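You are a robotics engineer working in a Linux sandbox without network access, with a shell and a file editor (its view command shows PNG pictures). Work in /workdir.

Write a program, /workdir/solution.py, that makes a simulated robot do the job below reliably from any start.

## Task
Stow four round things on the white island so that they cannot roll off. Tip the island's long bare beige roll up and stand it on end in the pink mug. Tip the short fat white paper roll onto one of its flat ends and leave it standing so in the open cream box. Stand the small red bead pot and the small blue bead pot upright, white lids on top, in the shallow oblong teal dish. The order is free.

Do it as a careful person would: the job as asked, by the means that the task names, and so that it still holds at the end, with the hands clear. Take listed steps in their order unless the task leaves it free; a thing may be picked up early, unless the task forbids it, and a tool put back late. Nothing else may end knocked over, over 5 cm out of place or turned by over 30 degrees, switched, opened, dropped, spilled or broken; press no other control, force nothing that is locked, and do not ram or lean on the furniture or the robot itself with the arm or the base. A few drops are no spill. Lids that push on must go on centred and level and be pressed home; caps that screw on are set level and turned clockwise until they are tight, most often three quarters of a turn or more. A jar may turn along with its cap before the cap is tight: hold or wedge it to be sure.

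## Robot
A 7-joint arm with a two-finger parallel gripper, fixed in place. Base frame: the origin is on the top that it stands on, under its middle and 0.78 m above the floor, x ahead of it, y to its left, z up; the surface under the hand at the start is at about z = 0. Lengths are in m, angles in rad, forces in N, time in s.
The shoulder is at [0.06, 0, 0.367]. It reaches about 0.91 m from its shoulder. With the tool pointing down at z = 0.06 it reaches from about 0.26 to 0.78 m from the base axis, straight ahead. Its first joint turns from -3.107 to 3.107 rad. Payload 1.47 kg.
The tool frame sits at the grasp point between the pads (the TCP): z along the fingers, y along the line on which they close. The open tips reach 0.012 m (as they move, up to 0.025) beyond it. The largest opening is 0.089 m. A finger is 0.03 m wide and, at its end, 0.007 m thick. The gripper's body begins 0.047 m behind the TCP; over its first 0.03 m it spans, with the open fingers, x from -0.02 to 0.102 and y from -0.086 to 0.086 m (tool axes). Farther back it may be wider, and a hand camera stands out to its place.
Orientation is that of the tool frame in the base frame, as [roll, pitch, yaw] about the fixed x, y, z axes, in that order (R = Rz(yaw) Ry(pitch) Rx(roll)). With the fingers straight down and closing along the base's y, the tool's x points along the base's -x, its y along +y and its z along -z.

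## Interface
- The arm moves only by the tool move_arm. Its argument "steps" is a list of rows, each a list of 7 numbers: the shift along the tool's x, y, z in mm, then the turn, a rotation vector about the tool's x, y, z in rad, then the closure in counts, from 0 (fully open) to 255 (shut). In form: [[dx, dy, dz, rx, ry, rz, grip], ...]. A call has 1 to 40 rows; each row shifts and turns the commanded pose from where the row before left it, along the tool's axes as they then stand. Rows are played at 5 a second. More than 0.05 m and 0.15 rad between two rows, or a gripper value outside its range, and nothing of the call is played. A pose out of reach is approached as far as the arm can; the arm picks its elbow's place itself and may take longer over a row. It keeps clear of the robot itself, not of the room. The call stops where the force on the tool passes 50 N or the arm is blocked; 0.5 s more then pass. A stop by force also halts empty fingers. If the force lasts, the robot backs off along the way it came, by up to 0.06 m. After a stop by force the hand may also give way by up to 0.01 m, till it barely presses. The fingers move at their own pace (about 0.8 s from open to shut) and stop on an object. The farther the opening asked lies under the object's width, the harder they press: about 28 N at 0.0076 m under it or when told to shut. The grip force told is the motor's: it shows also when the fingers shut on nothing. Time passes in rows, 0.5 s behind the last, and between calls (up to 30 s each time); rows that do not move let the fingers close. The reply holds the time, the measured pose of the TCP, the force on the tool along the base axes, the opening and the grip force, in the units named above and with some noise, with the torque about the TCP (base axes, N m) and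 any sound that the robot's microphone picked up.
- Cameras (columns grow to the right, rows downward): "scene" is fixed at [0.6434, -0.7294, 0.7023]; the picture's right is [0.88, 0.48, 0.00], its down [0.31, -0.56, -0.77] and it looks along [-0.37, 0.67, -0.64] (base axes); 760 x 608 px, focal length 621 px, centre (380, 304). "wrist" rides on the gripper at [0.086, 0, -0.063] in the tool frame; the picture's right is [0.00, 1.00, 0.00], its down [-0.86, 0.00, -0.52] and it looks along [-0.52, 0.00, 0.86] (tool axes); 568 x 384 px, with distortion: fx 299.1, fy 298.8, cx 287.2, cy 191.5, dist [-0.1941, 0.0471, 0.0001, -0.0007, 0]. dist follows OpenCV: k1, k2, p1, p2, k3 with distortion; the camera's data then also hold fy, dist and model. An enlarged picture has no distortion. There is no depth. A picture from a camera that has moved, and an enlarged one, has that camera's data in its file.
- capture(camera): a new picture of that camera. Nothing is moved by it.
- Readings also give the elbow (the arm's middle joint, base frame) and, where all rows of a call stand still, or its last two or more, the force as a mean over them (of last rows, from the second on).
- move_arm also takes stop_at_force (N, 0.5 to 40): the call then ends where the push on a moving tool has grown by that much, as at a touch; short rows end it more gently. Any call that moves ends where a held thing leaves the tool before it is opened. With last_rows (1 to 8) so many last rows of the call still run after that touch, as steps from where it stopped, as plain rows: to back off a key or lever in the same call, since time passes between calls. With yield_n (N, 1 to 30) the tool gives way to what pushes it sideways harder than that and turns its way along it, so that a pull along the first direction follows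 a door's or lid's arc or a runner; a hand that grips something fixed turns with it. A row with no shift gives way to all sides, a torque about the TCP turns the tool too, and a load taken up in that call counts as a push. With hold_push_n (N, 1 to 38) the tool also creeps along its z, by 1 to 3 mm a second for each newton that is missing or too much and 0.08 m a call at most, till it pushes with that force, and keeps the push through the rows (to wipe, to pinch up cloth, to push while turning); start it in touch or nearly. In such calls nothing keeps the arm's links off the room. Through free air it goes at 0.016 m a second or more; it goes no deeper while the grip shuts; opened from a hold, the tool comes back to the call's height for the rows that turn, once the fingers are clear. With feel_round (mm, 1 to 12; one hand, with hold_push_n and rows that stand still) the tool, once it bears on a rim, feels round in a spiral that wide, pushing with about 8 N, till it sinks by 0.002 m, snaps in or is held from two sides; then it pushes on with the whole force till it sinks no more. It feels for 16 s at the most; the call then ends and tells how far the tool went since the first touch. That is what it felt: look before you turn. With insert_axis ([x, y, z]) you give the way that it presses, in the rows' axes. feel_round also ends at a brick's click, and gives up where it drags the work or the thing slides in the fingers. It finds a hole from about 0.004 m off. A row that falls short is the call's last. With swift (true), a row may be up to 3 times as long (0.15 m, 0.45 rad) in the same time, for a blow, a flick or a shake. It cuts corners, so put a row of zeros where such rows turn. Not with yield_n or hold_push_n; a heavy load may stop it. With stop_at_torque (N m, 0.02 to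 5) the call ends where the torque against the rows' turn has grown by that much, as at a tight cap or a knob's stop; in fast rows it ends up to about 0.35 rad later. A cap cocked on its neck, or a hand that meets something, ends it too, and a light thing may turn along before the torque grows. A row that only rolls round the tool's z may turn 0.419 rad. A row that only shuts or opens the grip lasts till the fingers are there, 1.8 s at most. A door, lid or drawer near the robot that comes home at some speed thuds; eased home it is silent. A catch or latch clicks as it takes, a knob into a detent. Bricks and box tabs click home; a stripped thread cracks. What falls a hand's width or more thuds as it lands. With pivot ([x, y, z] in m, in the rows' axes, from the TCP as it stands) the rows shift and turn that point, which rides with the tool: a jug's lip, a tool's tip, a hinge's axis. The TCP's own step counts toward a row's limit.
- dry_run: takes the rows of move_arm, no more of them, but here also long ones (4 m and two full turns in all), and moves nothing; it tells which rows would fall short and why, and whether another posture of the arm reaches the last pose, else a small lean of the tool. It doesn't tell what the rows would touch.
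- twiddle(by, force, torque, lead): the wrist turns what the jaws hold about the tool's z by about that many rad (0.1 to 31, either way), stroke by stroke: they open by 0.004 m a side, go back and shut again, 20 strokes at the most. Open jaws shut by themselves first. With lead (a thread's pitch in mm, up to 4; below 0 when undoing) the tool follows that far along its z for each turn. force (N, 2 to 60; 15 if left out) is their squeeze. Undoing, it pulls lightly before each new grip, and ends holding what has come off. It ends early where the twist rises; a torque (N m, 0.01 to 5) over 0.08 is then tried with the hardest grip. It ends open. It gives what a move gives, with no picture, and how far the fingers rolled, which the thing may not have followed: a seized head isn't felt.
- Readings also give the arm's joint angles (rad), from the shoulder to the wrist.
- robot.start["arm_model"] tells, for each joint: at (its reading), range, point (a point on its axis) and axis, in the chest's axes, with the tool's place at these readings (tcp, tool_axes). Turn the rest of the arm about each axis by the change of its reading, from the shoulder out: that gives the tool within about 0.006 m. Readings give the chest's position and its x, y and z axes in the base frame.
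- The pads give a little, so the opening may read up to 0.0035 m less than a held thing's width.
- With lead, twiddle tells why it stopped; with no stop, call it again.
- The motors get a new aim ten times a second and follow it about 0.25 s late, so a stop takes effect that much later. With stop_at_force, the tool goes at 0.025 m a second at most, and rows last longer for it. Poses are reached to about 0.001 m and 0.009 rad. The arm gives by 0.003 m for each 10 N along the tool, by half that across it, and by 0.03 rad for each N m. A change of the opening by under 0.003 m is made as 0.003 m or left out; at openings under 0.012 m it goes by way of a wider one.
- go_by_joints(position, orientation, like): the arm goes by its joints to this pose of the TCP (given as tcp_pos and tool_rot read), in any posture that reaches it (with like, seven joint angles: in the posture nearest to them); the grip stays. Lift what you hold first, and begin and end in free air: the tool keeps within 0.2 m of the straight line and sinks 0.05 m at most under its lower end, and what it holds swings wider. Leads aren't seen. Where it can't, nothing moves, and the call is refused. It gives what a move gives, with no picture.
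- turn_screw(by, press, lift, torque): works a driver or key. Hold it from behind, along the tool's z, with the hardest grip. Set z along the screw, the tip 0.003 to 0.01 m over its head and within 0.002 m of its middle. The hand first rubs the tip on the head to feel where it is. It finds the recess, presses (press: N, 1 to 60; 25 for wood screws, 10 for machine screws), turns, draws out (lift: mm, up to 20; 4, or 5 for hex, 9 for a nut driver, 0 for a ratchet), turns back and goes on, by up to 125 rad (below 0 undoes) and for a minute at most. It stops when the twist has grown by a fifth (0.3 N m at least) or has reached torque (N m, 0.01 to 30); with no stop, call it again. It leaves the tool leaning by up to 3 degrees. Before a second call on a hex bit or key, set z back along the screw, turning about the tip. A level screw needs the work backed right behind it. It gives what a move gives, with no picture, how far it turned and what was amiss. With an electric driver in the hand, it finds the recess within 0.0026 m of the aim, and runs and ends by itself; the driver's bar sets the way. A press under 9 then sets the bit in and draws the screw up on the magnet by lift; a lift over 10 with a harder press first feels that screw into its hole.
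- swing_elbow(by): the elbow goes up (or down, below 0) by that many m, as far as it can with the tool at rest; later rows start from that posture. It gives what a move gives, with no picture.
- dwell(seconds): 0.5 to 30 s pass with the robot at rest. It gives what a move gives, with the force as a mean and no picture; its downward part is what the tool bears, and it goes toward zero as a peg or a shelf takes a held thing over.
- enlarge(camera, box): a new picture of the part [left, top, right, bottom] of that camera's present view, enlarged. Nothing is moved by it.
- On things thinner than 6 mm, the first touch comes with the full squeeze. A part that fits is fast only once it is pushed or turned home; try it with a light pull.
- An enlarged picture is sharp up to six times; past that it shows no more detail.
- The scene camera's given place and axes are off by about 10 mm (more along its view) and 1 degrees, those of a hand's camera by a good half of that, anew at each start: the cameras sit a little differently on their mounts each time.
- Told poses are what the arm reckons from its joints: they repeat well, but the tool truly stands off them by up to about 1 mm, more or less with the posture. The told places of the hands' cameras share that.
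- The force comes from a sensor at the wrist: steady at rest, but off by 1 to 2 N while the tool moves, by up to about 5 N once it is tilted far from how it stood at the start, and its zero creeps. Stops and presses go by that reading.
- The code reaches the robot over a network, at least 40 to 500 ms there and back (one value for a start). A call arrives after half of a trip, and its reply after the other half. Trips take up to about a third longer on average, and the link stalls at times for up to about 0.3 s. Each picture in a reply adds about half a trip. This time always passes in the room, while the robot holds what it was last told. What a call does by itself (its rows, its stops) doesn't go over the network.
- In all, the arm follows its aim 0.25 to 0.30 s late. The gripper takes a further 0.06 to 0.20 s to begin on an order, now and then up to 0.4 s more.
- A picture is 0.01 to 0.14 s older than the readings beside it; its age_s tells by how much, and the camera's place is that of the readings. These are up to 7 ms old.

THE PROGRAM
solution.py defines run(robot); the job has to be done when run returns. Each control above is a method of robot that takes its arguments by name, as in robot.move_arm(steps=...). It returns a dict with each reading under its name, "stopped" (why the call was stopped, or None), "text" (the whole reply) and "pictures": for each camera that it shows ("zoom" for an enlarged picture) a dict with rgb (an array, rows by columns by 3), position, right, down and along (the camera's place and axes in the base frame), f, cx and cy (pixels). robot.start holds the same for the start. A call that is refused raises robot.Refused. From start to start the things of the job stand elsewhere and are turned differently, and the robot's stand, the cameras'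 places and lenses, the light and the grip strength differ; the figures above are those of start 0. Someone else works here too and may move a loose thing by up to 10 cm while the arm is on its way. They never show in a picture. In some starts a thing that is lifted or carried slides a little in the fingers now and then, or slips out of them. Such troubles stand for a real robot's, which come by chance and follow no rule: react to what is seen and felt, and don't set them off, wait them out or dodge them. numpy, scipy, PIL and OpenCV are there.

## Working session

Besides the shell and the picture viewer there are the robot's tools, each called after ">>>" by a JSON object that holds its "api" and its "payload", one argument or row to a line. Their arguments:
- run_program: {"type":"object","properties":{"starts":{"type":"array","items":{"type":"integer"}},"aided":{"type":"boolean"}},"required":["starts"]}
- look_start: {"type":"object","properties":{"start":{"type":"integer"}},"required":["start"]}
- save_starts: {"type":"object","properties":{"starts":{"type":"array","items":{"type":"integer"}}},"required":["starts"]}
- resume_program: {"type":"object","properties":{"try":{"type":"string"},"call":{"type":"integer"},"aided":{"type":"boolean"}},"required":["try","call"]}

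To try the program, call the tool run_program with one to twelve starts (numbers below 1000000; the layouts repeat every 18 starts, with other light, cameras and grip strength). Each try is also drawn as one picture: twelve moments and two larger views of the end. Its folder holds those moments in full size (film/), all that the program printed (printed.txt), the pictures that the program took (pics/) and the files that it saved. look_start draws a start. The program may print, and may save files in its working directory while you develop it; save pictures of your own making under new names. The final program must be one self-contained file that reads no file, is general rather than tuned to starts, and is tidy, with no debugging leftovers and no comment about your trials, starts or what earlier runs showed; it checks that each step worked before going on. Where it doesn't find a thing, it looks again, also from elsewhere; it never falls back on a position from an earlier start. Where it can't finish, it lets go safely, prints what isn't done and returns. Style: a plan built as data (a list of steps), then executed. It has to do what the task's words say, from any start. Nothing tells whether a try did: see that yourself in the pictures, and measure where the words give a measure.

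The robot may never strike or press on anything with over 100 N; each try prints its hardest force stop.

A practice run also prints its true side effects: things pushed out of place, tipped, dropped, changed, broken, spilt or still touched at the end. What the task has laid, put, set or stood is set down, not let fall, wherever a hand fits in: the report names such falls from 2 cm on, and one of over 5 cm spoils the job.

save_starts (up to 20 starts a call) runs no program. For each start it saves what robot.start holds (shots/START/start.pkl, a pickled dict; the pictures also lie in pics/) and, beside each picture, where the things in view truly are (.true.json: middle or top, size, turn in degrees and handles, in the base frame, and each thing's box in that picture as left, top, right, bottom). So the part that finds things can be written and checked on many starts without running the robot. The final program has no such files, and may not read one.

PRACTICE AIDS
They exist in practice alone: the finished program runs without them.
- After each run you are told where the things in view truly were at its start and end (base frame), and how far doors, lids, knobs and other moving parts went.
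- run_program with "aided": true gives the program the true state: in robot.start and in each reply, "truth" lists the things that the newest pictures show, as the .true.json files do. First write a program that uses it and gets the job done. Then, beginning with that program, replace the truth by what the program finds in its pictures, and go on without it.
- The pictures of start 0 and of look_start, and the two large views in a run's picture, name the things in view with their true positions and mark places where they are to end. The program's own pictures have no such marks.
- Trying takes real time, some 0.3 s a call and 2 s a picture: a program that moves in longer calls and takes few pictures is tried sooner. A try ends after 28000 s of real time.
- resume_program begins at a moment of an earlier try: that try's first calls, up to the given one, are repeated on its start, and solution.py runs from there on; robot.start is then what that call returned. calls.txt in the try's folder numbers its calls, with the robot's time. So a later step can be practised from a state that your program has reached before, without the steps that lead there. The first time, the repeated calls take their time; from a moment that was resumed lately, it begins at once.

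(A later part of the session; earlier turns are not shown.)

```bash
cd /workdir && cat src/p5_plan.py
```

```text
# ---------------------------------------------------------------------------------------------- planning a transfer

BACK_OFF = 0.09


def open_gap(kind):
    return min(2 * kind.body.corner + 0.028, OPEN_GAP)


def release_gap(kind):
    return min(2 * kind.body.corner + 0.018, OPEN_GAP)


def loaded_hand(kind, hold):
    return np.vstack([hand_balls(2 * kind.body.corner), moved_balls(hold, thing_balls(kind))])


def shortfall(room, wanted):
    return np.maximum(1 - room / wanted, 0) ** 2


@cache
def holds_for(kind):
    """Ways to hold a round thing across its axis: its poses in the tool's axes, and a cost for each."""
    radius, half = kind.body.corner, kind.body.high
    tip = tip_reach(2 * radius)
    angle, along, depth = grid_of(np.arange(36) * np.pi / 18, np.linspace(-0.3, 1, 6 if half > 0.1 else 4) * (half - 0.013),
                                  [0.009, 0.013, 0.019])
    axes = np.column_stack([np.cos(angle), 0 * angle, np.sin(angle)])
    holds = pose_of(np.outer(tip - depth, UP) - along[:, None] * axes, NORTH, axes)
    x, _, z = np.moveaxis(carried(holds, np.outer(np.arange(-half, half, 0.001), UP)), -1, 0)
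    touch = 0.001 * ((np.abs(x) < PAD_HALF_WIDTH) & (z < tip) & (z > tip - PAD_LENGTH)).sum(axis=1)
    room = (kind.distance(carried(np.linalg.inv(holds), PALM[:, :3])) - PALM[:, 3]).min(axis=1)
    cost = 2 * shortfall(touch, 0.032) + shortfall(room, 0.016) + 3 * np.abs(along) + 20 * (0.019 - depth)
    good = (touch > 0.02) & (room > 0.005)
    return holds[good], cost[good]


def spun(poses, count, either_end=False):
    """A round thing's poses that are the same as these: turned about its axis, and maybe end for end."""
    poses = np.reshape(poses, (-1, 1, 4, 4))
    axes = poses[..., :3, 2]
    level = np.where(np.abs(axes[..., 2:]) > 0.95, poses[..., :3, 0], unit(np.cross(axes, UP)))
    headings = turned(level, axes, np.arange(count) * 2 * np.pi / count)
    return np.concatenate([pose_of(poses[..., :3, 3], headings, end * axes).reshape(-1, 4, 4)
                           for end in ((1, -1) if either_end else (1,))])


@dataclass
class Visit:
    """Where the hand takes or leaves a thing. Empty, it goes straight along its fingers from or to the posture
    clear; loaded, it goes through the shifts in lift from or to the posture raised."""
    hold: np.ndarray
    thing: np.ndarray
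    lift: np.ndarray
    clear: np.ndarray
    raised: np.ndarray
    gap: float
    cost: float

    @property
    def tool(self):
        return self.thing @ np.linalg.inv(self.hold)


def backed(tool, by=BACK_OFF):
    return shifted(tool, -by * tool[..., :3, 2])


class Site:
    """All visits of the hand to a thing that has one of some poses, narrowed down step by step."""

    def __init__(self, space, name, holds, poses, pose_costs, gap, lifts):
        self.space, self.name, self.holds, self.kind = space, name, holds, KINDS[name]
        self.empty, self.shut = hand_balls(gap), hand_balls(2 * self.kind.body.corner)
        self.gap, self.poses, self.lifts = gap, poses, np.asarray(lifts)
        self.hold, self.pose = grid_of(np.arange(len(holds)), np.arange(len(poses)))
        self.tool = poses[self.pose] @ np.linalg.inv(holds)[self.hold]
        self.cost = np.broadcast_to(pose_costs, len(poses))[self.pose] + 0.0
        self.keep((self.tool[:, 2, 2] < 0.2) & space.arm.may_reach(self.tool))
        both = np.vstack([self.empty, self.shut])
        height = (self.tool[:, 2, :3] @ both[:, :3].T + self.tool[:, 2, 3:] - both[:, 3]).min(axis=1)
        self.cost += 1.5 * shortfall(height, 0.009)
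        self.keep(height > 0.003)

    def keep(self, which):
        self.hold, self.pose, self.tool, self.cost = (a[which] for a in (self.hold, self.pose, self.tool, self.cost))

    def cheapest(self):
        """For each hold, the least cost of a visit with it."""
        least = np.full(len(self.holds), np.inf)
        np.minimum.at(least, self.hold, self.cost)
        return least

    def room(self, poses, balls, **options):
        return self.space.room(moved_balls(poses, balls), [self.name], **options).min(axis=-1, initial=9)

    def check_hand(self):
        for back in (0, 0.02, 0.045, BACK_OFF):
            room = self.room(backed(self.tool, back), self.empty, top=False)
            self.cost += (2 if back == 0 else 0.7) * shortfall(room, 0.02 + 0.15 * back)
            self.keep(room > 0.004 + 0.08 * back)
        return self

    def visits(self, now, rivals, rng, most=350):
        """The visits that the whole arm can make, from among those that are cheapest with their hold's rivals."""
        arm = self.space.arm
        chosen = np.argsort(self.cost + rivals[self.hold] + rng.gumbel(size=len(self.cost)) * 0.4)[:1200]
        q, awkward = arm.postures(self.tool[chosen], now)
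        awkward = (awkward + 0.15 * rng.random(awkward.shape)).reshape(len(chosen), 8, -1)
        q = q[np.arange(len(chosen))[:, None], awkward.argmin(axis=2) + np.arange(8) * awkward.shape[2]].reshape(-1, 7)
        chosen = np.repeat(chosen, 8)
        cost = self.cost[chosen] + awkward.min(axis=2).ravel()
        order = np.argsort(cost + rivals[self.hold[chosen]] + rng.gumbel(size=len(cost)) * 0.25)[:4 * most]
        order = order[np.isfinite(cost[order])]
        order = order[self.space.arm_room(q[order], self.empty)[0] > 0.012][:most]
        if not len(order):
            return []
        chosen, q, cost = chosen[order], q[order], cost[order]
        tool, things = self.tool[chosen], self.poses[self.pose[chosen]]
        out, good = arm.follow(q, tool, backed(tool))
        room = self.space.arm_room(out[:, ::3], self.empty)[0].min(axis=1)
        found, load = [], thing_balls(self.kind)
        for extra, lift in enumerate(self.lifts):
            up, fine, lift_room, load_room = q, good.copy(), room, np.inf
            for start, end in zip(np.vstack([np.zeros(3), lift]), lift):
                track, reached = arm.follow(up, shifted(tool, start), shifted(tool, end))
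                up, fine = track[:, -1], fine & reached
                lift_room = np.minimum(lift_room, self.space.arm_room(up, self.shut)[0])
                for shift in np.linspace(start, end, int(norm(end - start) / 0.025) + 2)[1:]:
                    lift_room = np.minimum(lift_room, self.room(shifted(tool, shift), self.shut) + 0.008)
                    load_room = np.minimum(load_room, self.room(shifted(things, shift), load, top=False))
            fine &= (lift_room > 0.012) & (load_room > self.least_load_room)
            total = cost + 0.4 * extra + 2 * shortfall(lift_room, 0.035) + 1.5 * shortfall(load_room, 0.012)
            found += [(self.hold[chosen[k]], Visit(self.holds[self.hold[chosen[k]]], things[k], lift, out[k, -1], up[k], self.gap, total[k]))
                      for k in np.flatnonzero(fine)]
        return found


class Pick(Site):
    """Taking a thing. With skewed, the open fingers stand askew over a lying thing's near end and swing it
    into line as they shut: that reaches things which lie too far out, or too close to others."""
    least_load_room = -0.003

    def __init__(self, space, name, holds, skewed=False):
        kind, pose = KINDS[name], space.things[name]
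        skews = np.array([-0.55, -0.4, -0.25, 0.25, 0.4, 0.55] if skewed else [0.0])
        near_end = -np.sign(pose[:3, 2] @ pose[:3, 3]) * max(kind.body.high - 0.035, 0) * pose[:3, 2]
        turns = np.outer(skews, UP)
        swung = nudged(pose, np.hstack([near_end - Rotation.from_rotvec(turns).apply(near_end), turns]))
        halfway = moved_balls((swung + pose) / 2, thing_balls(kind))
        fits = (space.room(halfway, [name], top=False).min(axis=1) > 0.004) | (skews == 0)
        count = 24 if abs(pose[2, 2]) > 0.95 else 60
        poses = [spun(one, count, not kind.has_lid) for one in swung]
        costs = np.repeat(np.where(fits, 3 * np.abs(skews), np.inf), len(poses[0]))
        away = 0.05 * unit(pose[:3, 3] * [1, 1, 0])
        lifts = [np.outer([0.015, 0.03, 0.08], UP), np.outer([0.015, 0.015, 0.1], UP) + np.outer([0, 1, 1], away)]
        super().__init__(space, name, holds, np.concatenate(poses), costs, OPEN_GAP if skewed else open_gap(kind), lifts)
        if skewed:
            fingers = finger_balls(OPEN_GAP)
            room = (kind.distance(carried(np.linalg.inv(pose) @ self.tool, fingers[:, :3])) - fingers[:, 3]).min(axis=1, initial=9)
            between = kind.distance(carried(np.linalg.inv(pose) @ self.tool, np.array([[0, 0, 0.01]])))[:, 0] < 0
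            self.cost += 2 * shortfall(room, 0.012)
            self.keep((room > 0.005) & between)


class Put(Site):
    """Setting a thing down from straight above."""
    least_load_room = 0.005

    def __init__(self, space, name, holds, poses, costs, rise):
        super().__init__(space, name, holds, poses, costs, release_gap(KINDS[name]), [np.outer([0.015, rise], UP)])


def stowing_site(space, name, into, holds):
    """Where a thing can be stood in a container: in its middle, or at either end of an oblong one."""
    kind, container, pose = KINDS[name], KINDS[into], space.things[into]
    hollow, spare = container.hollow, container.hollow.half_y - kind.body.corner
    x, y = grid_of([-0.04, 0.04], [-0.02, 0, 0.02]) if hollow.half_x > hollow.half_y else grid_of([0], [0])
    spots = carried(pose, np.column_stack([x, y, np.full(len(x), hollow.low + kind.body.high)]))
    poses = spun(pose_of(spots, EAST, UP), 24, len(holds) == 1 and not kind.has_lid)
    costs = np.repeat(0.3 * np.abs(y) / spare, 24)
    return Put(space, name, holds, poses, np.resize(costs, len(poses)), container.body.high - hollow.low + 0.035)


def resting_site(world, name, holds, rng):
    """Free places among the things, in easy reach, where a thing can be laid or stood to take it anew."""
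    kind, space = KINDS[name], world.space
    spots = places_near((0, 0), 0.72, 0.02)
    cells = tuple(cells_of(spots).T)
    spots = spots[(outside_of(world.places)[cells] < 0.05) & (norm(spots) > 0.3)]
    lying = resting_poses(kind, "lying", kind.body.high * np.pi / 11.5)
    poses = shifted(lying, spots[:, None]).reshape(-1, 4, 4)
    if kind.reach < 0.1:
        poses = np.concatenate([poses, shifted(resting_poses(kind, "standing", 1), spots)])
    room = space.room(moved_balls(poses, thing_balls(kind)), [name], top=False).min(axis=1)
    standing, radius = poses[:, 2, 2] > 0.5, norm(poses[:, :3, 3])
    across = np.where(standing, 0, 1 - np.abs(dot(poses[:, :3, 2], poses[:, :3, 3])) / radius)
    costs = 4 * shortfall(room, 0.09) + 3 * np.abs(radius - 0.52) + 0.3 * across + 0.3 * rng.random(len(poses))
    costs += np.where(world.bare[tuple(cells_of(poses[:, :3, 3]).T)], 0, 1) + np.where(standing, 0, 1)
    best = [k for mask in (standing, ~standing) for k in np.flatnonzero(mask)[np.argsort(costs[mask])[:6]] if room[k] > 0.02]
    if not best:
        raise Trouble("there is no free place to set it down")
    turns = [spun(poses[k], 24 if standing[k] else 2, not kind.has_lid) for k in best]
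    return Put(space, name, holds, np.concatenate(turns), np.repeat(costs[best], [len(t) for t in turns]), 0.06)


def plan_transfer(space, pick, put, hold_costs, now, rng):
    """The cheapest visit to take a thing so that it can be left at the other site, or None."""
    pick.keep(np.isfinite(pick.cost + put.cheapest()[pick.hold]))
    put.keep(np.isfinite(pick.check_hand().cheapest()[put.hold]))
    pick.keep(np.isfinite(put.check_hand().cheapest()[pick.hold]))
    for _ in range(3 if len(pick.cost) else 0):
        takes = pick.visits(now, hold_costs + put.cheapest(), rng)
        rivals = np.full(len(hold_costs), np.inf)
        for hold, visit in takes:
            rivals[hold] = min(rivals[hold], visit.cost + hold_costs[hold])
        leaves = put.visits(now, rivals, rng) if takes else []
        pairs = sorted(((hold_costs[hold] + take.cost + leave.cost + 0.2 * norm(take.raised - leave.raised), take, leave)
                        for hold, take in takes for same, leave in leaves if same == hold), key=lambda pair: pair[0])
        for cost, take, leave in pairs[:40:8]:
            if space.holding(pick.name).route(take.raised, leave.raised, loaded_hand(pick.kind, take.hold), rng) is not None:
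                return cost, take, leave
    return None
```

```bash
cd /workdir && cat dev/collect.py dev/mock.py dev/data.py dev/pl1.py
```

```text
import pickle
def run(robot):
    s=robot.start; arm=Arm(s); space=Space(arm); d=Driver(robot,space); rng=np.random.default_rng(int(1e4*s['pictures']['scene']['age_s']))
    w=s['pictures']['wrist']; mount=np.linalg.inv(d.pose)@pose_of(w['position'],w['right'],w['along'])
    seen={}
    for t in s['truth']:
        if t['name'] in('bracelet roll','mug','till roll','sealed bead pot','sorting dish','small gift box'): seen[(t['name'],tuple(t['centre']))]=t
    lids=[t['centre'][:2] for t in s['truth'] if t['name']=='small gift box lid']
    P=np.array([k[1] for k in seen if list(k[1][:2]) not in lids])
    out=[('scene',s['pictures']['scene'],s['joint angles'],s['truth']),('wrist',w,s['joint angles'],s['truth'])]
    def cap(c):
        r=robot.capture(camera=c); out.append((c,r['pictures'][c],d.reading['joint angles'],r['truth']))
    hand=hand_balls(OPEN_GAP)
    try:
        if d.pose[2,3]<0.36: d.slide(shifted(d.pose,[0,0,0.36-d.pose[2,3]]))
        dirs=[[unit(s['pictures']['scene']['position']-p)] for p in P]
        for k in range(8):
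            n=600
            aim=P[rng.integers(len(P),size=n)]+rng.normal(size=(n,3))*[.08,.08,0]
            az=rng.uniform(-np.pi,np.pi,n); tilt=rng.uniform(0.1,0.75,n)
            back=turned(UP,turned(EAST,UP,az),tilt)
            cam=pose_of(aim+back*rng.uniform(0.42,0.6,(n,1)),turned(EAST,UP,rng.uniform(-np.pi,np.pi,n)),-back)
            tool=cam@np.linalg.inv(mount)
            ok=arm.may_reach(tool)&(space.room(moved_balls(tool,hand)).min(-1)>0.07)&(tool[:,2,2]<-0.5)
            cam,tool=cam[ok],tool[ok]
            loc=carried(np.linalg.inv(cam),P); x=loc[...,0]/loc[...,2]; y=loc[...,1]/loc[...,2]
            vis=(loc[...,2]>0)&(np.abs(x)<0.85)&(y>-0.55)&((y<0.15)|((np.abs(x)<0.3)&(y<0.5)))
            D=unit(cam[:,None,:3,3]-P)
            nov=np.stack([np.arccos((D[:,i]@np.array(dirs[i]).T).max(1).clip(-1,1)).clip(0,0.7)/len(dirs[i]) for i in range(len(P))],1)
            gain=(vis*nov*np.minimum(1,0.55/loc[...,2])).sum(1)
            q,c=arm.postures(tool,d.joints); j=c.argmin(1); q=q[np.arange(len(j)),j]; c=c.min(1)
            score=gain/gain.max()-0.5*c
            for i in np.argsort(-score)[:10]:
                if space.arm_room(q[i][None],hand)[0][0]<0.04: continue
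                try: d.travel(q[i],hand)
                except Trouble as e: print('trouble',e); continue
                for m in np.flatnonzero(vis[i]): dirs[m].append(D[i,m])
                cap('wrist')
                if k in(2,7): cap('scene')
                break
        print([len(x) for x in dirs],d.reading['clock'])
    finally: pickle.dump((s,out),open('out.pkl','wb'))
import pickle,json,time,sys
def mock(i,G):
    np=G['np']; Rotation=G['Rotation']
    s=pickle.load(open(f'shots/{i}/start.pkl','rb'))
    s['truth']=json.load(open(f'shots/{i}/pics/000_scene.true.json'))['things']
    arm=G['Arm'](s)
    class R:
        class Refused(Exception): pass
        start=s; q=np.array(s['joint angles']); n=0
        def rd(r):
            T=arm.body(r.q)[0]; r.n+=1
            return {'tcp_pos':T[:3,3].tolist(),'tool_rot':Rotation.from_matrix(T[:3,:3]).as_euler('xyz').tolist(),'joint angles':r.q.tolist(),'stopped':None,'clock':r.n,'finger_gap':0.0888}
        def go_by_joints(r,position,orientation,like): r.q=np.array(like); return r.rd()
        def move_arm(r,steps,**k):
            T0=arm.body(r.q)[0]; T=T0.copy()
            for st in steps:
                T[:3,3]+=T[:3,:3]@np.array(st[:3])/1000; T[:3,:3]=T[:3,:3]@Rotation.from_rotvec(st[3:6]).as_matrix()
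            r.q=arm.follow(r.q[None],T0[None],T[None])[0][0,-1]; return r.rd()
        def capture(r,camera): return {'pictures':s['pictures'],'truth':s['truth']}
    return R()
if __name__=='__main__':
    G={}; exec(open('solution.py').read(),G)
    for i in map(int,sys.argv[1:]):
        t=time.time(); G['run'](mock(i,G)); print(i,round(time.time()-t,1))
import pickle,glob,numpy as np
RUNS=[f'runs/007_start{i}' for i in range(12)]+[f'runs/008_start{i}' for i in range(30,36)]
def load(i):
    return pickle.load(open('/workdir/'+RUNS[i]+'/out.pkl','rb'))
def code(*parts):
    G={}
    src=''.join(open(f).read() for f in sorted(glob.glob('/workdir/src/p*.py')) if not parts or f.split('/')[-1][:2] in parts)
    import os; fn=f'/tmp/built{os.getpid()}.py'; open(fn,'w').write(src)
    import importlib.util,sys
    spec=importlib.util.spec_from_file_location('built',fn); m=importlib.util.module_from_spec(spec); sys.modules['built']=m; spec.loader.exec_module(m)
    return m
def truths(lists):
    """name -> pose (4x4), from several truth lists."""
    seen={}
    for l in lists:
        for t in l: seen.setdefault((t['name'],tuple(t['centre'])),t)
    ts=list(seen.values())
    lids=[t['centre'][:2] for t in ts if t['name']=='small gift box lid']
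    out={}
    def pose(c,x,z):
        z=np.array(z,float); y=np.cross(z,x); y/=np.linalg.norm(y); T=np.eye(4); T[:3,:3]=np.stack([np.cross(y,z),y,z],1); T[:3,3]=c; return T
    pots=None
    for l in lists:
        p=[t for t in l if t['name']=='sealed bead pot']
        if len(p)==2: pots=p; break
    for t in ts:
        if 'yaw' not in t: continue
        a=np.radians(t['yaw']); d=np.array([np.cos(a),np.sin(a),0]); c=np.array(t['centre'],float); n=t['name']
        if n=='bracelet roll': out['long roll']=pose(c,[0,0,1],d)
        if n=='till roll': out['paper roll']=pose(c,[0,0,1],d)
        if n=='mug': c=c-0.019*d; c[2]=0.0475; out['mug']=pose(c,d,[0,0,1])
        if n=='sorting dish': c[2]=0.0125; out['dish']=pose(c,d,[0,0,1])
        if n=='small gift box' and not any(np.hypot(*(c[:2]-l))<0.02 for l in lids): c[2]=0.0225; out['box']=pose(c,d,[0,0,1])
    if pots:
        for n,t in zip(('red pot','blue pot'),pots): out[n]=pose(t['centre'],[1,0,0],[0,0,1])
    return out,ts
import sys,time; sys.path.insert(0,'/workdir/dev')
from data import *
m=code('p1','p2','p3','p4','p5')
def space(i):
    s=pickle.load(open(f'/workdir/shots/{i}/start.pkl','rb')); sp=m.Space(m.Arm(s))
    sp.things.update(pickle.load(open(f'/workdir/dev/cache/cal{i}.pkl','rb'))[0]); sp.set_clutter(pickle.load(open(f'/workdir/dev/cache/map{i}.pkl','rb')))
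    return sp,np.array(s['joint angles'])
def tilt(v): return int(np.degrees(np.arccos(-v.tool[2,2]))*np.sign(v.tool[2,0]))
if __name__=='__main__':
  for i in map(int,sys.argv[1:]):
    sp,q=space(i); rng=np.random.default_rng(0); line=f'{i:2d}'
    for st in m.PLAN:
        n=st['thing']; t=time.time(); holds,hc=m.holds_for(m.KINDS[n])
        pick=m.Pick(sp,n,holds); put=m.stowing_site(sp,n,st['into'],holds); a=(len(pick.cost),len(put.cost))
        r=m.plan_transfer(sp,pick,put,hc,q,rng)
        if r is None: line+=' SKEW'; r=m.plan_transfer(sp,m.Pick(sp,n,holds,True),m.stowing_site(sp,n,st['into'],holds),hc,q,rng)
        if r is None: line+=f'|{n[:4]} FAIL {a} {len(pick.cost)} {len(put.cost)}'; continue
        c,take,leave=r; sp.things[n]=leave.thing; q=leave.clear
        line+=f'|{n[:4]} {c:.1f}({take.cost:.1f},{leave.cost:.1f}) {tilt(take)},{tilt(leave)} {time.time()-t:.0f}s'
    print(line,flush=True)
```

View /workdir/start0/pics/000_scene.png

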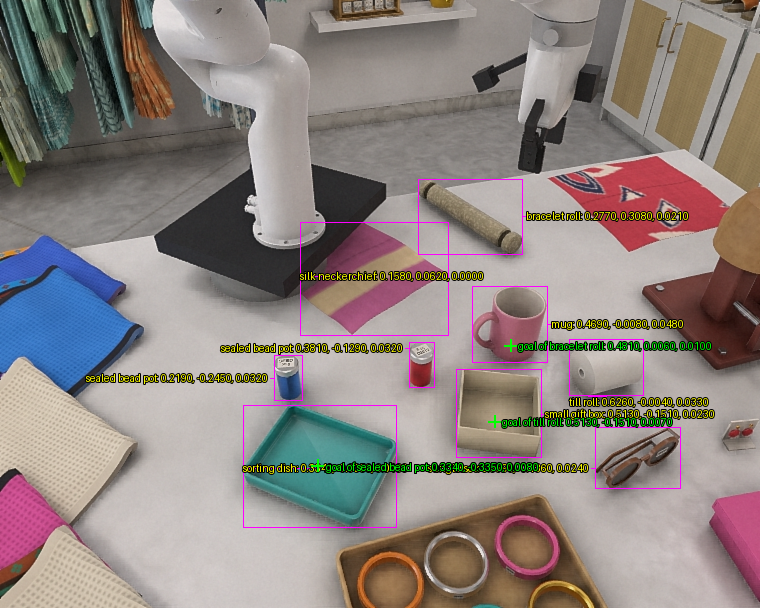

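```bash
cd /workdir && cat dev/v9.py dev/v7.py dev/v10.py dev/v12.py dev/par.sh; ls runs; ls runs/008_start30; cat runs/008_start30/calls.txt | head -20; cat shots/0/pics/000_scene.true.json | head -c 1800
```

```text
from v7 import *
import v7
m=v7.m=code('p1','p2','p3','p4')
def build(i,verbose=True):
    s,P,T,corr=pics(i); w=m.World(m.Space(m.Arm(s))); 
    for p in P: p.corrections=w.corrections
    W=[p for p in P if p.camera=='wrist']
    t=time.time(); line=f'{i:2d} '
    for names,pp in ((('dish','box','mug','long roll'),W[:5]),(('red pot','blue pot','paper roll'),P[:7])):
      for n in names:
        kind=m.KINDS[n]
        f=m.search(w.sights(n,pp),m.places_near((0,0),1.05,kind.search_step),[m.usual_way(n)])
        d=[np.linalg.norm(p[:2,3]-T[n][:2,3]) for p,e in f]
        good=[e for (p,e),dd in zip(f,d) if dd<0.04]; bad=[e for (p,e),dd in zip(f,d) if dd>=0.04]
        line+=f'|{n[:4]} {max(good,default=-1):5.2f} {max(bad,default=-1):5.2f}'
        if f[0][1]>0.05: w.things[n]=f[0][0]
      w.calibrate(P[:7] if pp is not P and 'dish' in names else P)
    if verbose: print(line,round(time.time()-t,1))
    line='   '
    for n,p in w.things.items():
            ax=2 if 'roll' in n else 0; per=m.KINDS[n].period or np.pi
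            a=(m.angle_about(m.UP,p[:3,ax],T[n][:3,ax])+per/2)%per-per/2
            line+=f'|{n[:4]} {1000*np.linalg.norm(p[:2,3]-T[n][:2,3]):4.1f} {0 if "pot" in n else np.degrees(a):6.1f}'
    if verbose: print(line,flush=True)
    return s,P,T,w
if __name__=='__main__':
  import gc
  for i in map(int,sys.argv[1:]):
    s,P,T,w=build(i)
    pickle.dump((w.things,w.corrections),open(f'/tmp/cal{i}.pkl','wb')); gc.collect()
import sys,time; sys.path.insert(0,'/workdir/dev')
from data import *
import cv2
m=code('p1','p2','p3')
def pics(i,corr=None):
    s,out=load(i); arm=m.Arm(s); corr=corr or {'scene':np.eye(4),'wrist':np.eye(4)}
    P=[]
    for c,p,q,t in out:
        tool,links=arm.body(np.array(q))
        P.append(m.Picture(c,p,np.vstack([links,m.moved_balls(tool,m.hand_balls(m.OPEN_GAP))]),corr))
    return s,P,truths([o[3] for o in out])[0],corr
if __name__=='__main__':
    ims=[]
    for i,k in((8,2),(10,3),(0,3),(5,3)):
        s,P,T,corr=pics(i); p=P[k]
        t=time.time(); d=p.robot_depths(); t1=time.time()-t
        e=p.edges; mag=np.hypot(e[...,0],e[...,1]); ang=np.arctan2(e[...,1],e[...,0])
        hsv=np.dstack([(ang/np.pi*90+90),np.full_like(mag,255),mag*255]).astype(np.uint8)
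        a=np.clip(p.rgb,0,255).astype(np.uint8); a[d<9,1]//=2
        c=np.dstack([p.colour('red')+p.colour('pink')*.7+p.colour('beige')*.6,p.colour('teal')+p.colour('beige')*.6,p.colour('blue')+p.colour('pink')*.7])+p.colour('white')[...,None]*.2
        ims.append(np.hstack([a,cv2.cvtColor(hsv,cv2.COLOR_HSV2RGB),(np.clip(c,0,1)*255).astype(np.uint8)]))
        print(t1)
    cv2.imwrite('pics/w.png',np.vstack(ims)[...,::-1])
from v9 import *
def overlay(p,things,z=3,half=45):
    tiles=[]
    for n,T in things.items():
        u,v,d=p.project(T[:3,3]); h=int(m.KINDS[n].reach*p.focal[0]/d*1.3)+4
        im=np.clip(p.rgb,0,255).astype(np.uint8); k=120/h
        M=np.array([[k,0,120-k*u],[0,k,120-k*v]]); t=cv2.warpAffine(im,M,(240,240),flags=cv2.INTER_CUBIC)
        for part in m.KINDS[n].parts:
            r=part.shape.outline(40)[0]
            for zz in(part.shape.low,part.shape.high):
                a,b,_=p.project(m.carried(T,np.column_stack([r,np.full(len(r),zz)])))
                for x,y in zip(a,b): cv2.circle(t,(int(round(120+k*(x-u))),int(round(120+k*(y-v)))),1,(0,255,0),-1)
        tiles.append(t)
    return np.hstack(tiles)
if __name__=='__main__':
  for i in (6,3,5):
    s,P,T,corr=pics(i); things,c=pickle.load(open(f'/tmp/cal{i}.pkl','rb')); corr.update(c)
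    w=m.World(m.Space(m.Arm(s))); w.things.update(things)
    for n in things:
        S=w.sights(n,P); 
        r=m.refined(S,things[n],m.sliding(m.KINDS[n],0.004),12)
        print(i,n,np.round(1000*(things[n][:3,3]-T[n][:3,3])@T[n][:3,:3],1),np.round(m.evidence(S,np.stack([things[n],T[n],r[0]])),2),np.round(1000*(r[0][:3,3]-T[n][:3,3])@T[n][:3,:3],1))
    if i==6: cv2.imwrite('pics/w.png',np.vstack([overlay(p,T) for p in P[:6]])[...,::-1])
from v9 import *
import gc
def hm(h,ts=None,things=None,k=4):
    im=cv2.applyColorMap((np.sqrt(np.clip(h/0.45,0,1))*255).astype(np.uint8),cv2.COLORMAP_TURBO); im[h<=0]=255
    im=cv2.resize(im,None,fx=k,fy=k,interpolation=cv2.INTER_NEAREST)
    def px(p): return (int(((p[1]-m.MAP_LOW[1])/m.CELL+.5)*k),int(((p[0]-m.MAP_LOW[0])/m.CELL+.5)*k))
    for t in ts or []:
        if 'size' in t and 'yaw' in t:
            a=np.radians(t['yaw']); R=np.array([[np.cos(a),np.sin(a)],[-np.sin(a),np.cos(a)]])
            c=np.array([[1,1],[1,-1],[-1,-1],[-1,1]])*np.array(t['size'][:2])/2@R+t['centre'][:2]
            cv2.polylines(im,[np.array([px(p) for p in c])],True,(0,0,0),1)
            cv2.putText(im,t['name'][:5]+' %d'%(1000*t['foot_top_z'][1]),px(t['centre']),0,0.35,(0,0,0))
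        elif 'corners' in t: cv2.polylines(im,[np.array([px(p) for p in t['corners']])],True,(255,0,255),1)
    cv2.circle(im,px((0,0)),5,(0,0,0),-1)
    return im[30*k:180*k,25*k:195*k]
if __name__=='__main__':
  ims=[]
  for i in map(int,sys.argv[1:]):
    s,P,T,corr=pics(i); things,c=pickle.load(open(f'/tmp/cal{i}.pkl','rb')); corr.update(c)
    w=m.World(m.Space(m.Arm(s))); w.things.update(things); t=time.time(); w.map_clutter(P); print(i,time.time()-t)
    ts=truths([o[3] for o in load(i)[1]])[1]
    pickle.dump(w.space.heights,open(f'/tmp/map{i}.pkl','wb'))
    ims.append(hm(w.space.heights,ts)); del P; gc.collect()
  cv2.imwrite('pics/w.png',np.vstack([np.hstack(ims[k:k+3]) for k in range(0,len(ims),3)]))
export OMP_NUM_THREADS=1 OPENBLAS_NUM_THREADS=1
python3 $1 0 1 2 3 4 5 6 7 8 > /tmp/a.txt 2>&1 &
sleep 1; python3 $1 9 10 11 12 13 14 15 16 17 > /tmp/b.txt 2>&1; wait; cat /tmp/a.txt /tmp/b.txt
002_start12
003_start12
004_start0
005_start15
006_start0
006_start8
007_start0
007_start1
007_start10
007_start11
007_start2
007_start3
007_start4
007_start5
007_start6
007_start7
007_start8
007_start9
008_start30
008_start31
008_start32
008_start33
008_start34
008_start35
calls.txt
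film
film.png
out.pkl
pics
printed.txt
solution.py
1 2.6 s go_by_joints
2 4.1 s go_by_joints
3 4.3 s capture
4 7.1 s go_by_joints
5 7.3 s capture
6 9.4 s go_by_joints
7 12.1 s go_by_joints
8 13.9 s go_by_joints
9 14.1 s capture
10 14.4 s capture
11 17.1 s go_by_joints
12 19.2 s go_by_joints
13 20.6 s go_by_joints
14 20.8 s capture
15 23.1 s go_by_joints
16 24.5 s go_by_joints
17 24.7 s capture
18 26.6 s go_by_joints
19 27.8 s go_by_joints
20 28.0 s capture
{"time_s": 0.0, "things": [{"name": "bracelet roll", "centre": [0.277, 0.308, 0.021], "size": [0.27, 0.042, 0.042], "yaw": 155.0, "tilt": 0, "foot_top_z": [0.0, 0.042], "box": [418, 179, 522, 254]}, {"name": "mug", "centre": [0.469, -0.008, 0.048], "size": [0.116, 0.078, 0.095], "yaw": -132.0, "tilt": 0, "foot_top_z": [0.0, 0.095], "handles": [[0.433, -0.047, 0.056]], "box": [472, 286, 547, 362]}, {"name": "till roll", "centre": [0.626, -0.004, 0.033], "size": [0.08, 0.066, 0.066], "yaw": -134.0, "tilt": 0, "foot_top_z": [0.0, 0.066], "box": [569, 339, 643, 395]}, {"name": "small gift box", "centre": [0.513, -0.151, 0.023], "size": [0.11, 0.11, 0.045], "yaw": -71.0, "tilt": 0, "foot_top_z": [0.0, 0.045], "box": [456, 369, 541, 457]}, {"name": "sealed bead pot", "centre": [0.381, -0.129, 0.032], "size": [0.036, 0.036, 0.064], "yaw": -123.0, "tilt": 0, "foot_top_z": [0.0, 0.064], "box": [409, 342, 434, 387]}, {"name": "sorting dish", "centre": [0.334, -0.335, 0.013], "size": [0.17, 0.13, 0.025], "yaw": 4.0, "tilt": 0, "foot_top_z": [0.0, 0.025], "box": [243, 405, 396, 527]}, {"name": "sealed bead pot", "centre": [0.219, -0.245, 0.032], "size": [0.036, 0.036, 0.064], "yaw": 34.0, "tilt": 0, "foot_top_z": [0.0, 0.064], "box": [274, 355, 302, 400]}, {"name": "silk neckerchief", "centre": [0.158, 0.062, 0.0], "corners": [[0.083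, 0.211, 0.001], [0.009, -0.016, 0.001], [0.238, -0.093, 0.001], [0.313, 0.134, 0.001]], "top_z": 0.002, "own_corners": [[0.238, -0.093, 0.001], [0.313, 0.134, 0.001], [0.083, 0.211, 0.001], [0.009, -0.016, 0.001]], "lies_open": 1.0, "box": [300, 222, 448, 335]}, {"name": "sunglasses", "centre": [0.699, -0.136, 0.024], "size": [0.128, 0.03, 0.048], "yaw": 57.0, "tilt": 0, "foot_top_z": [0.0, 0.048], "box": [595, 427, 680, 488]}]}
```

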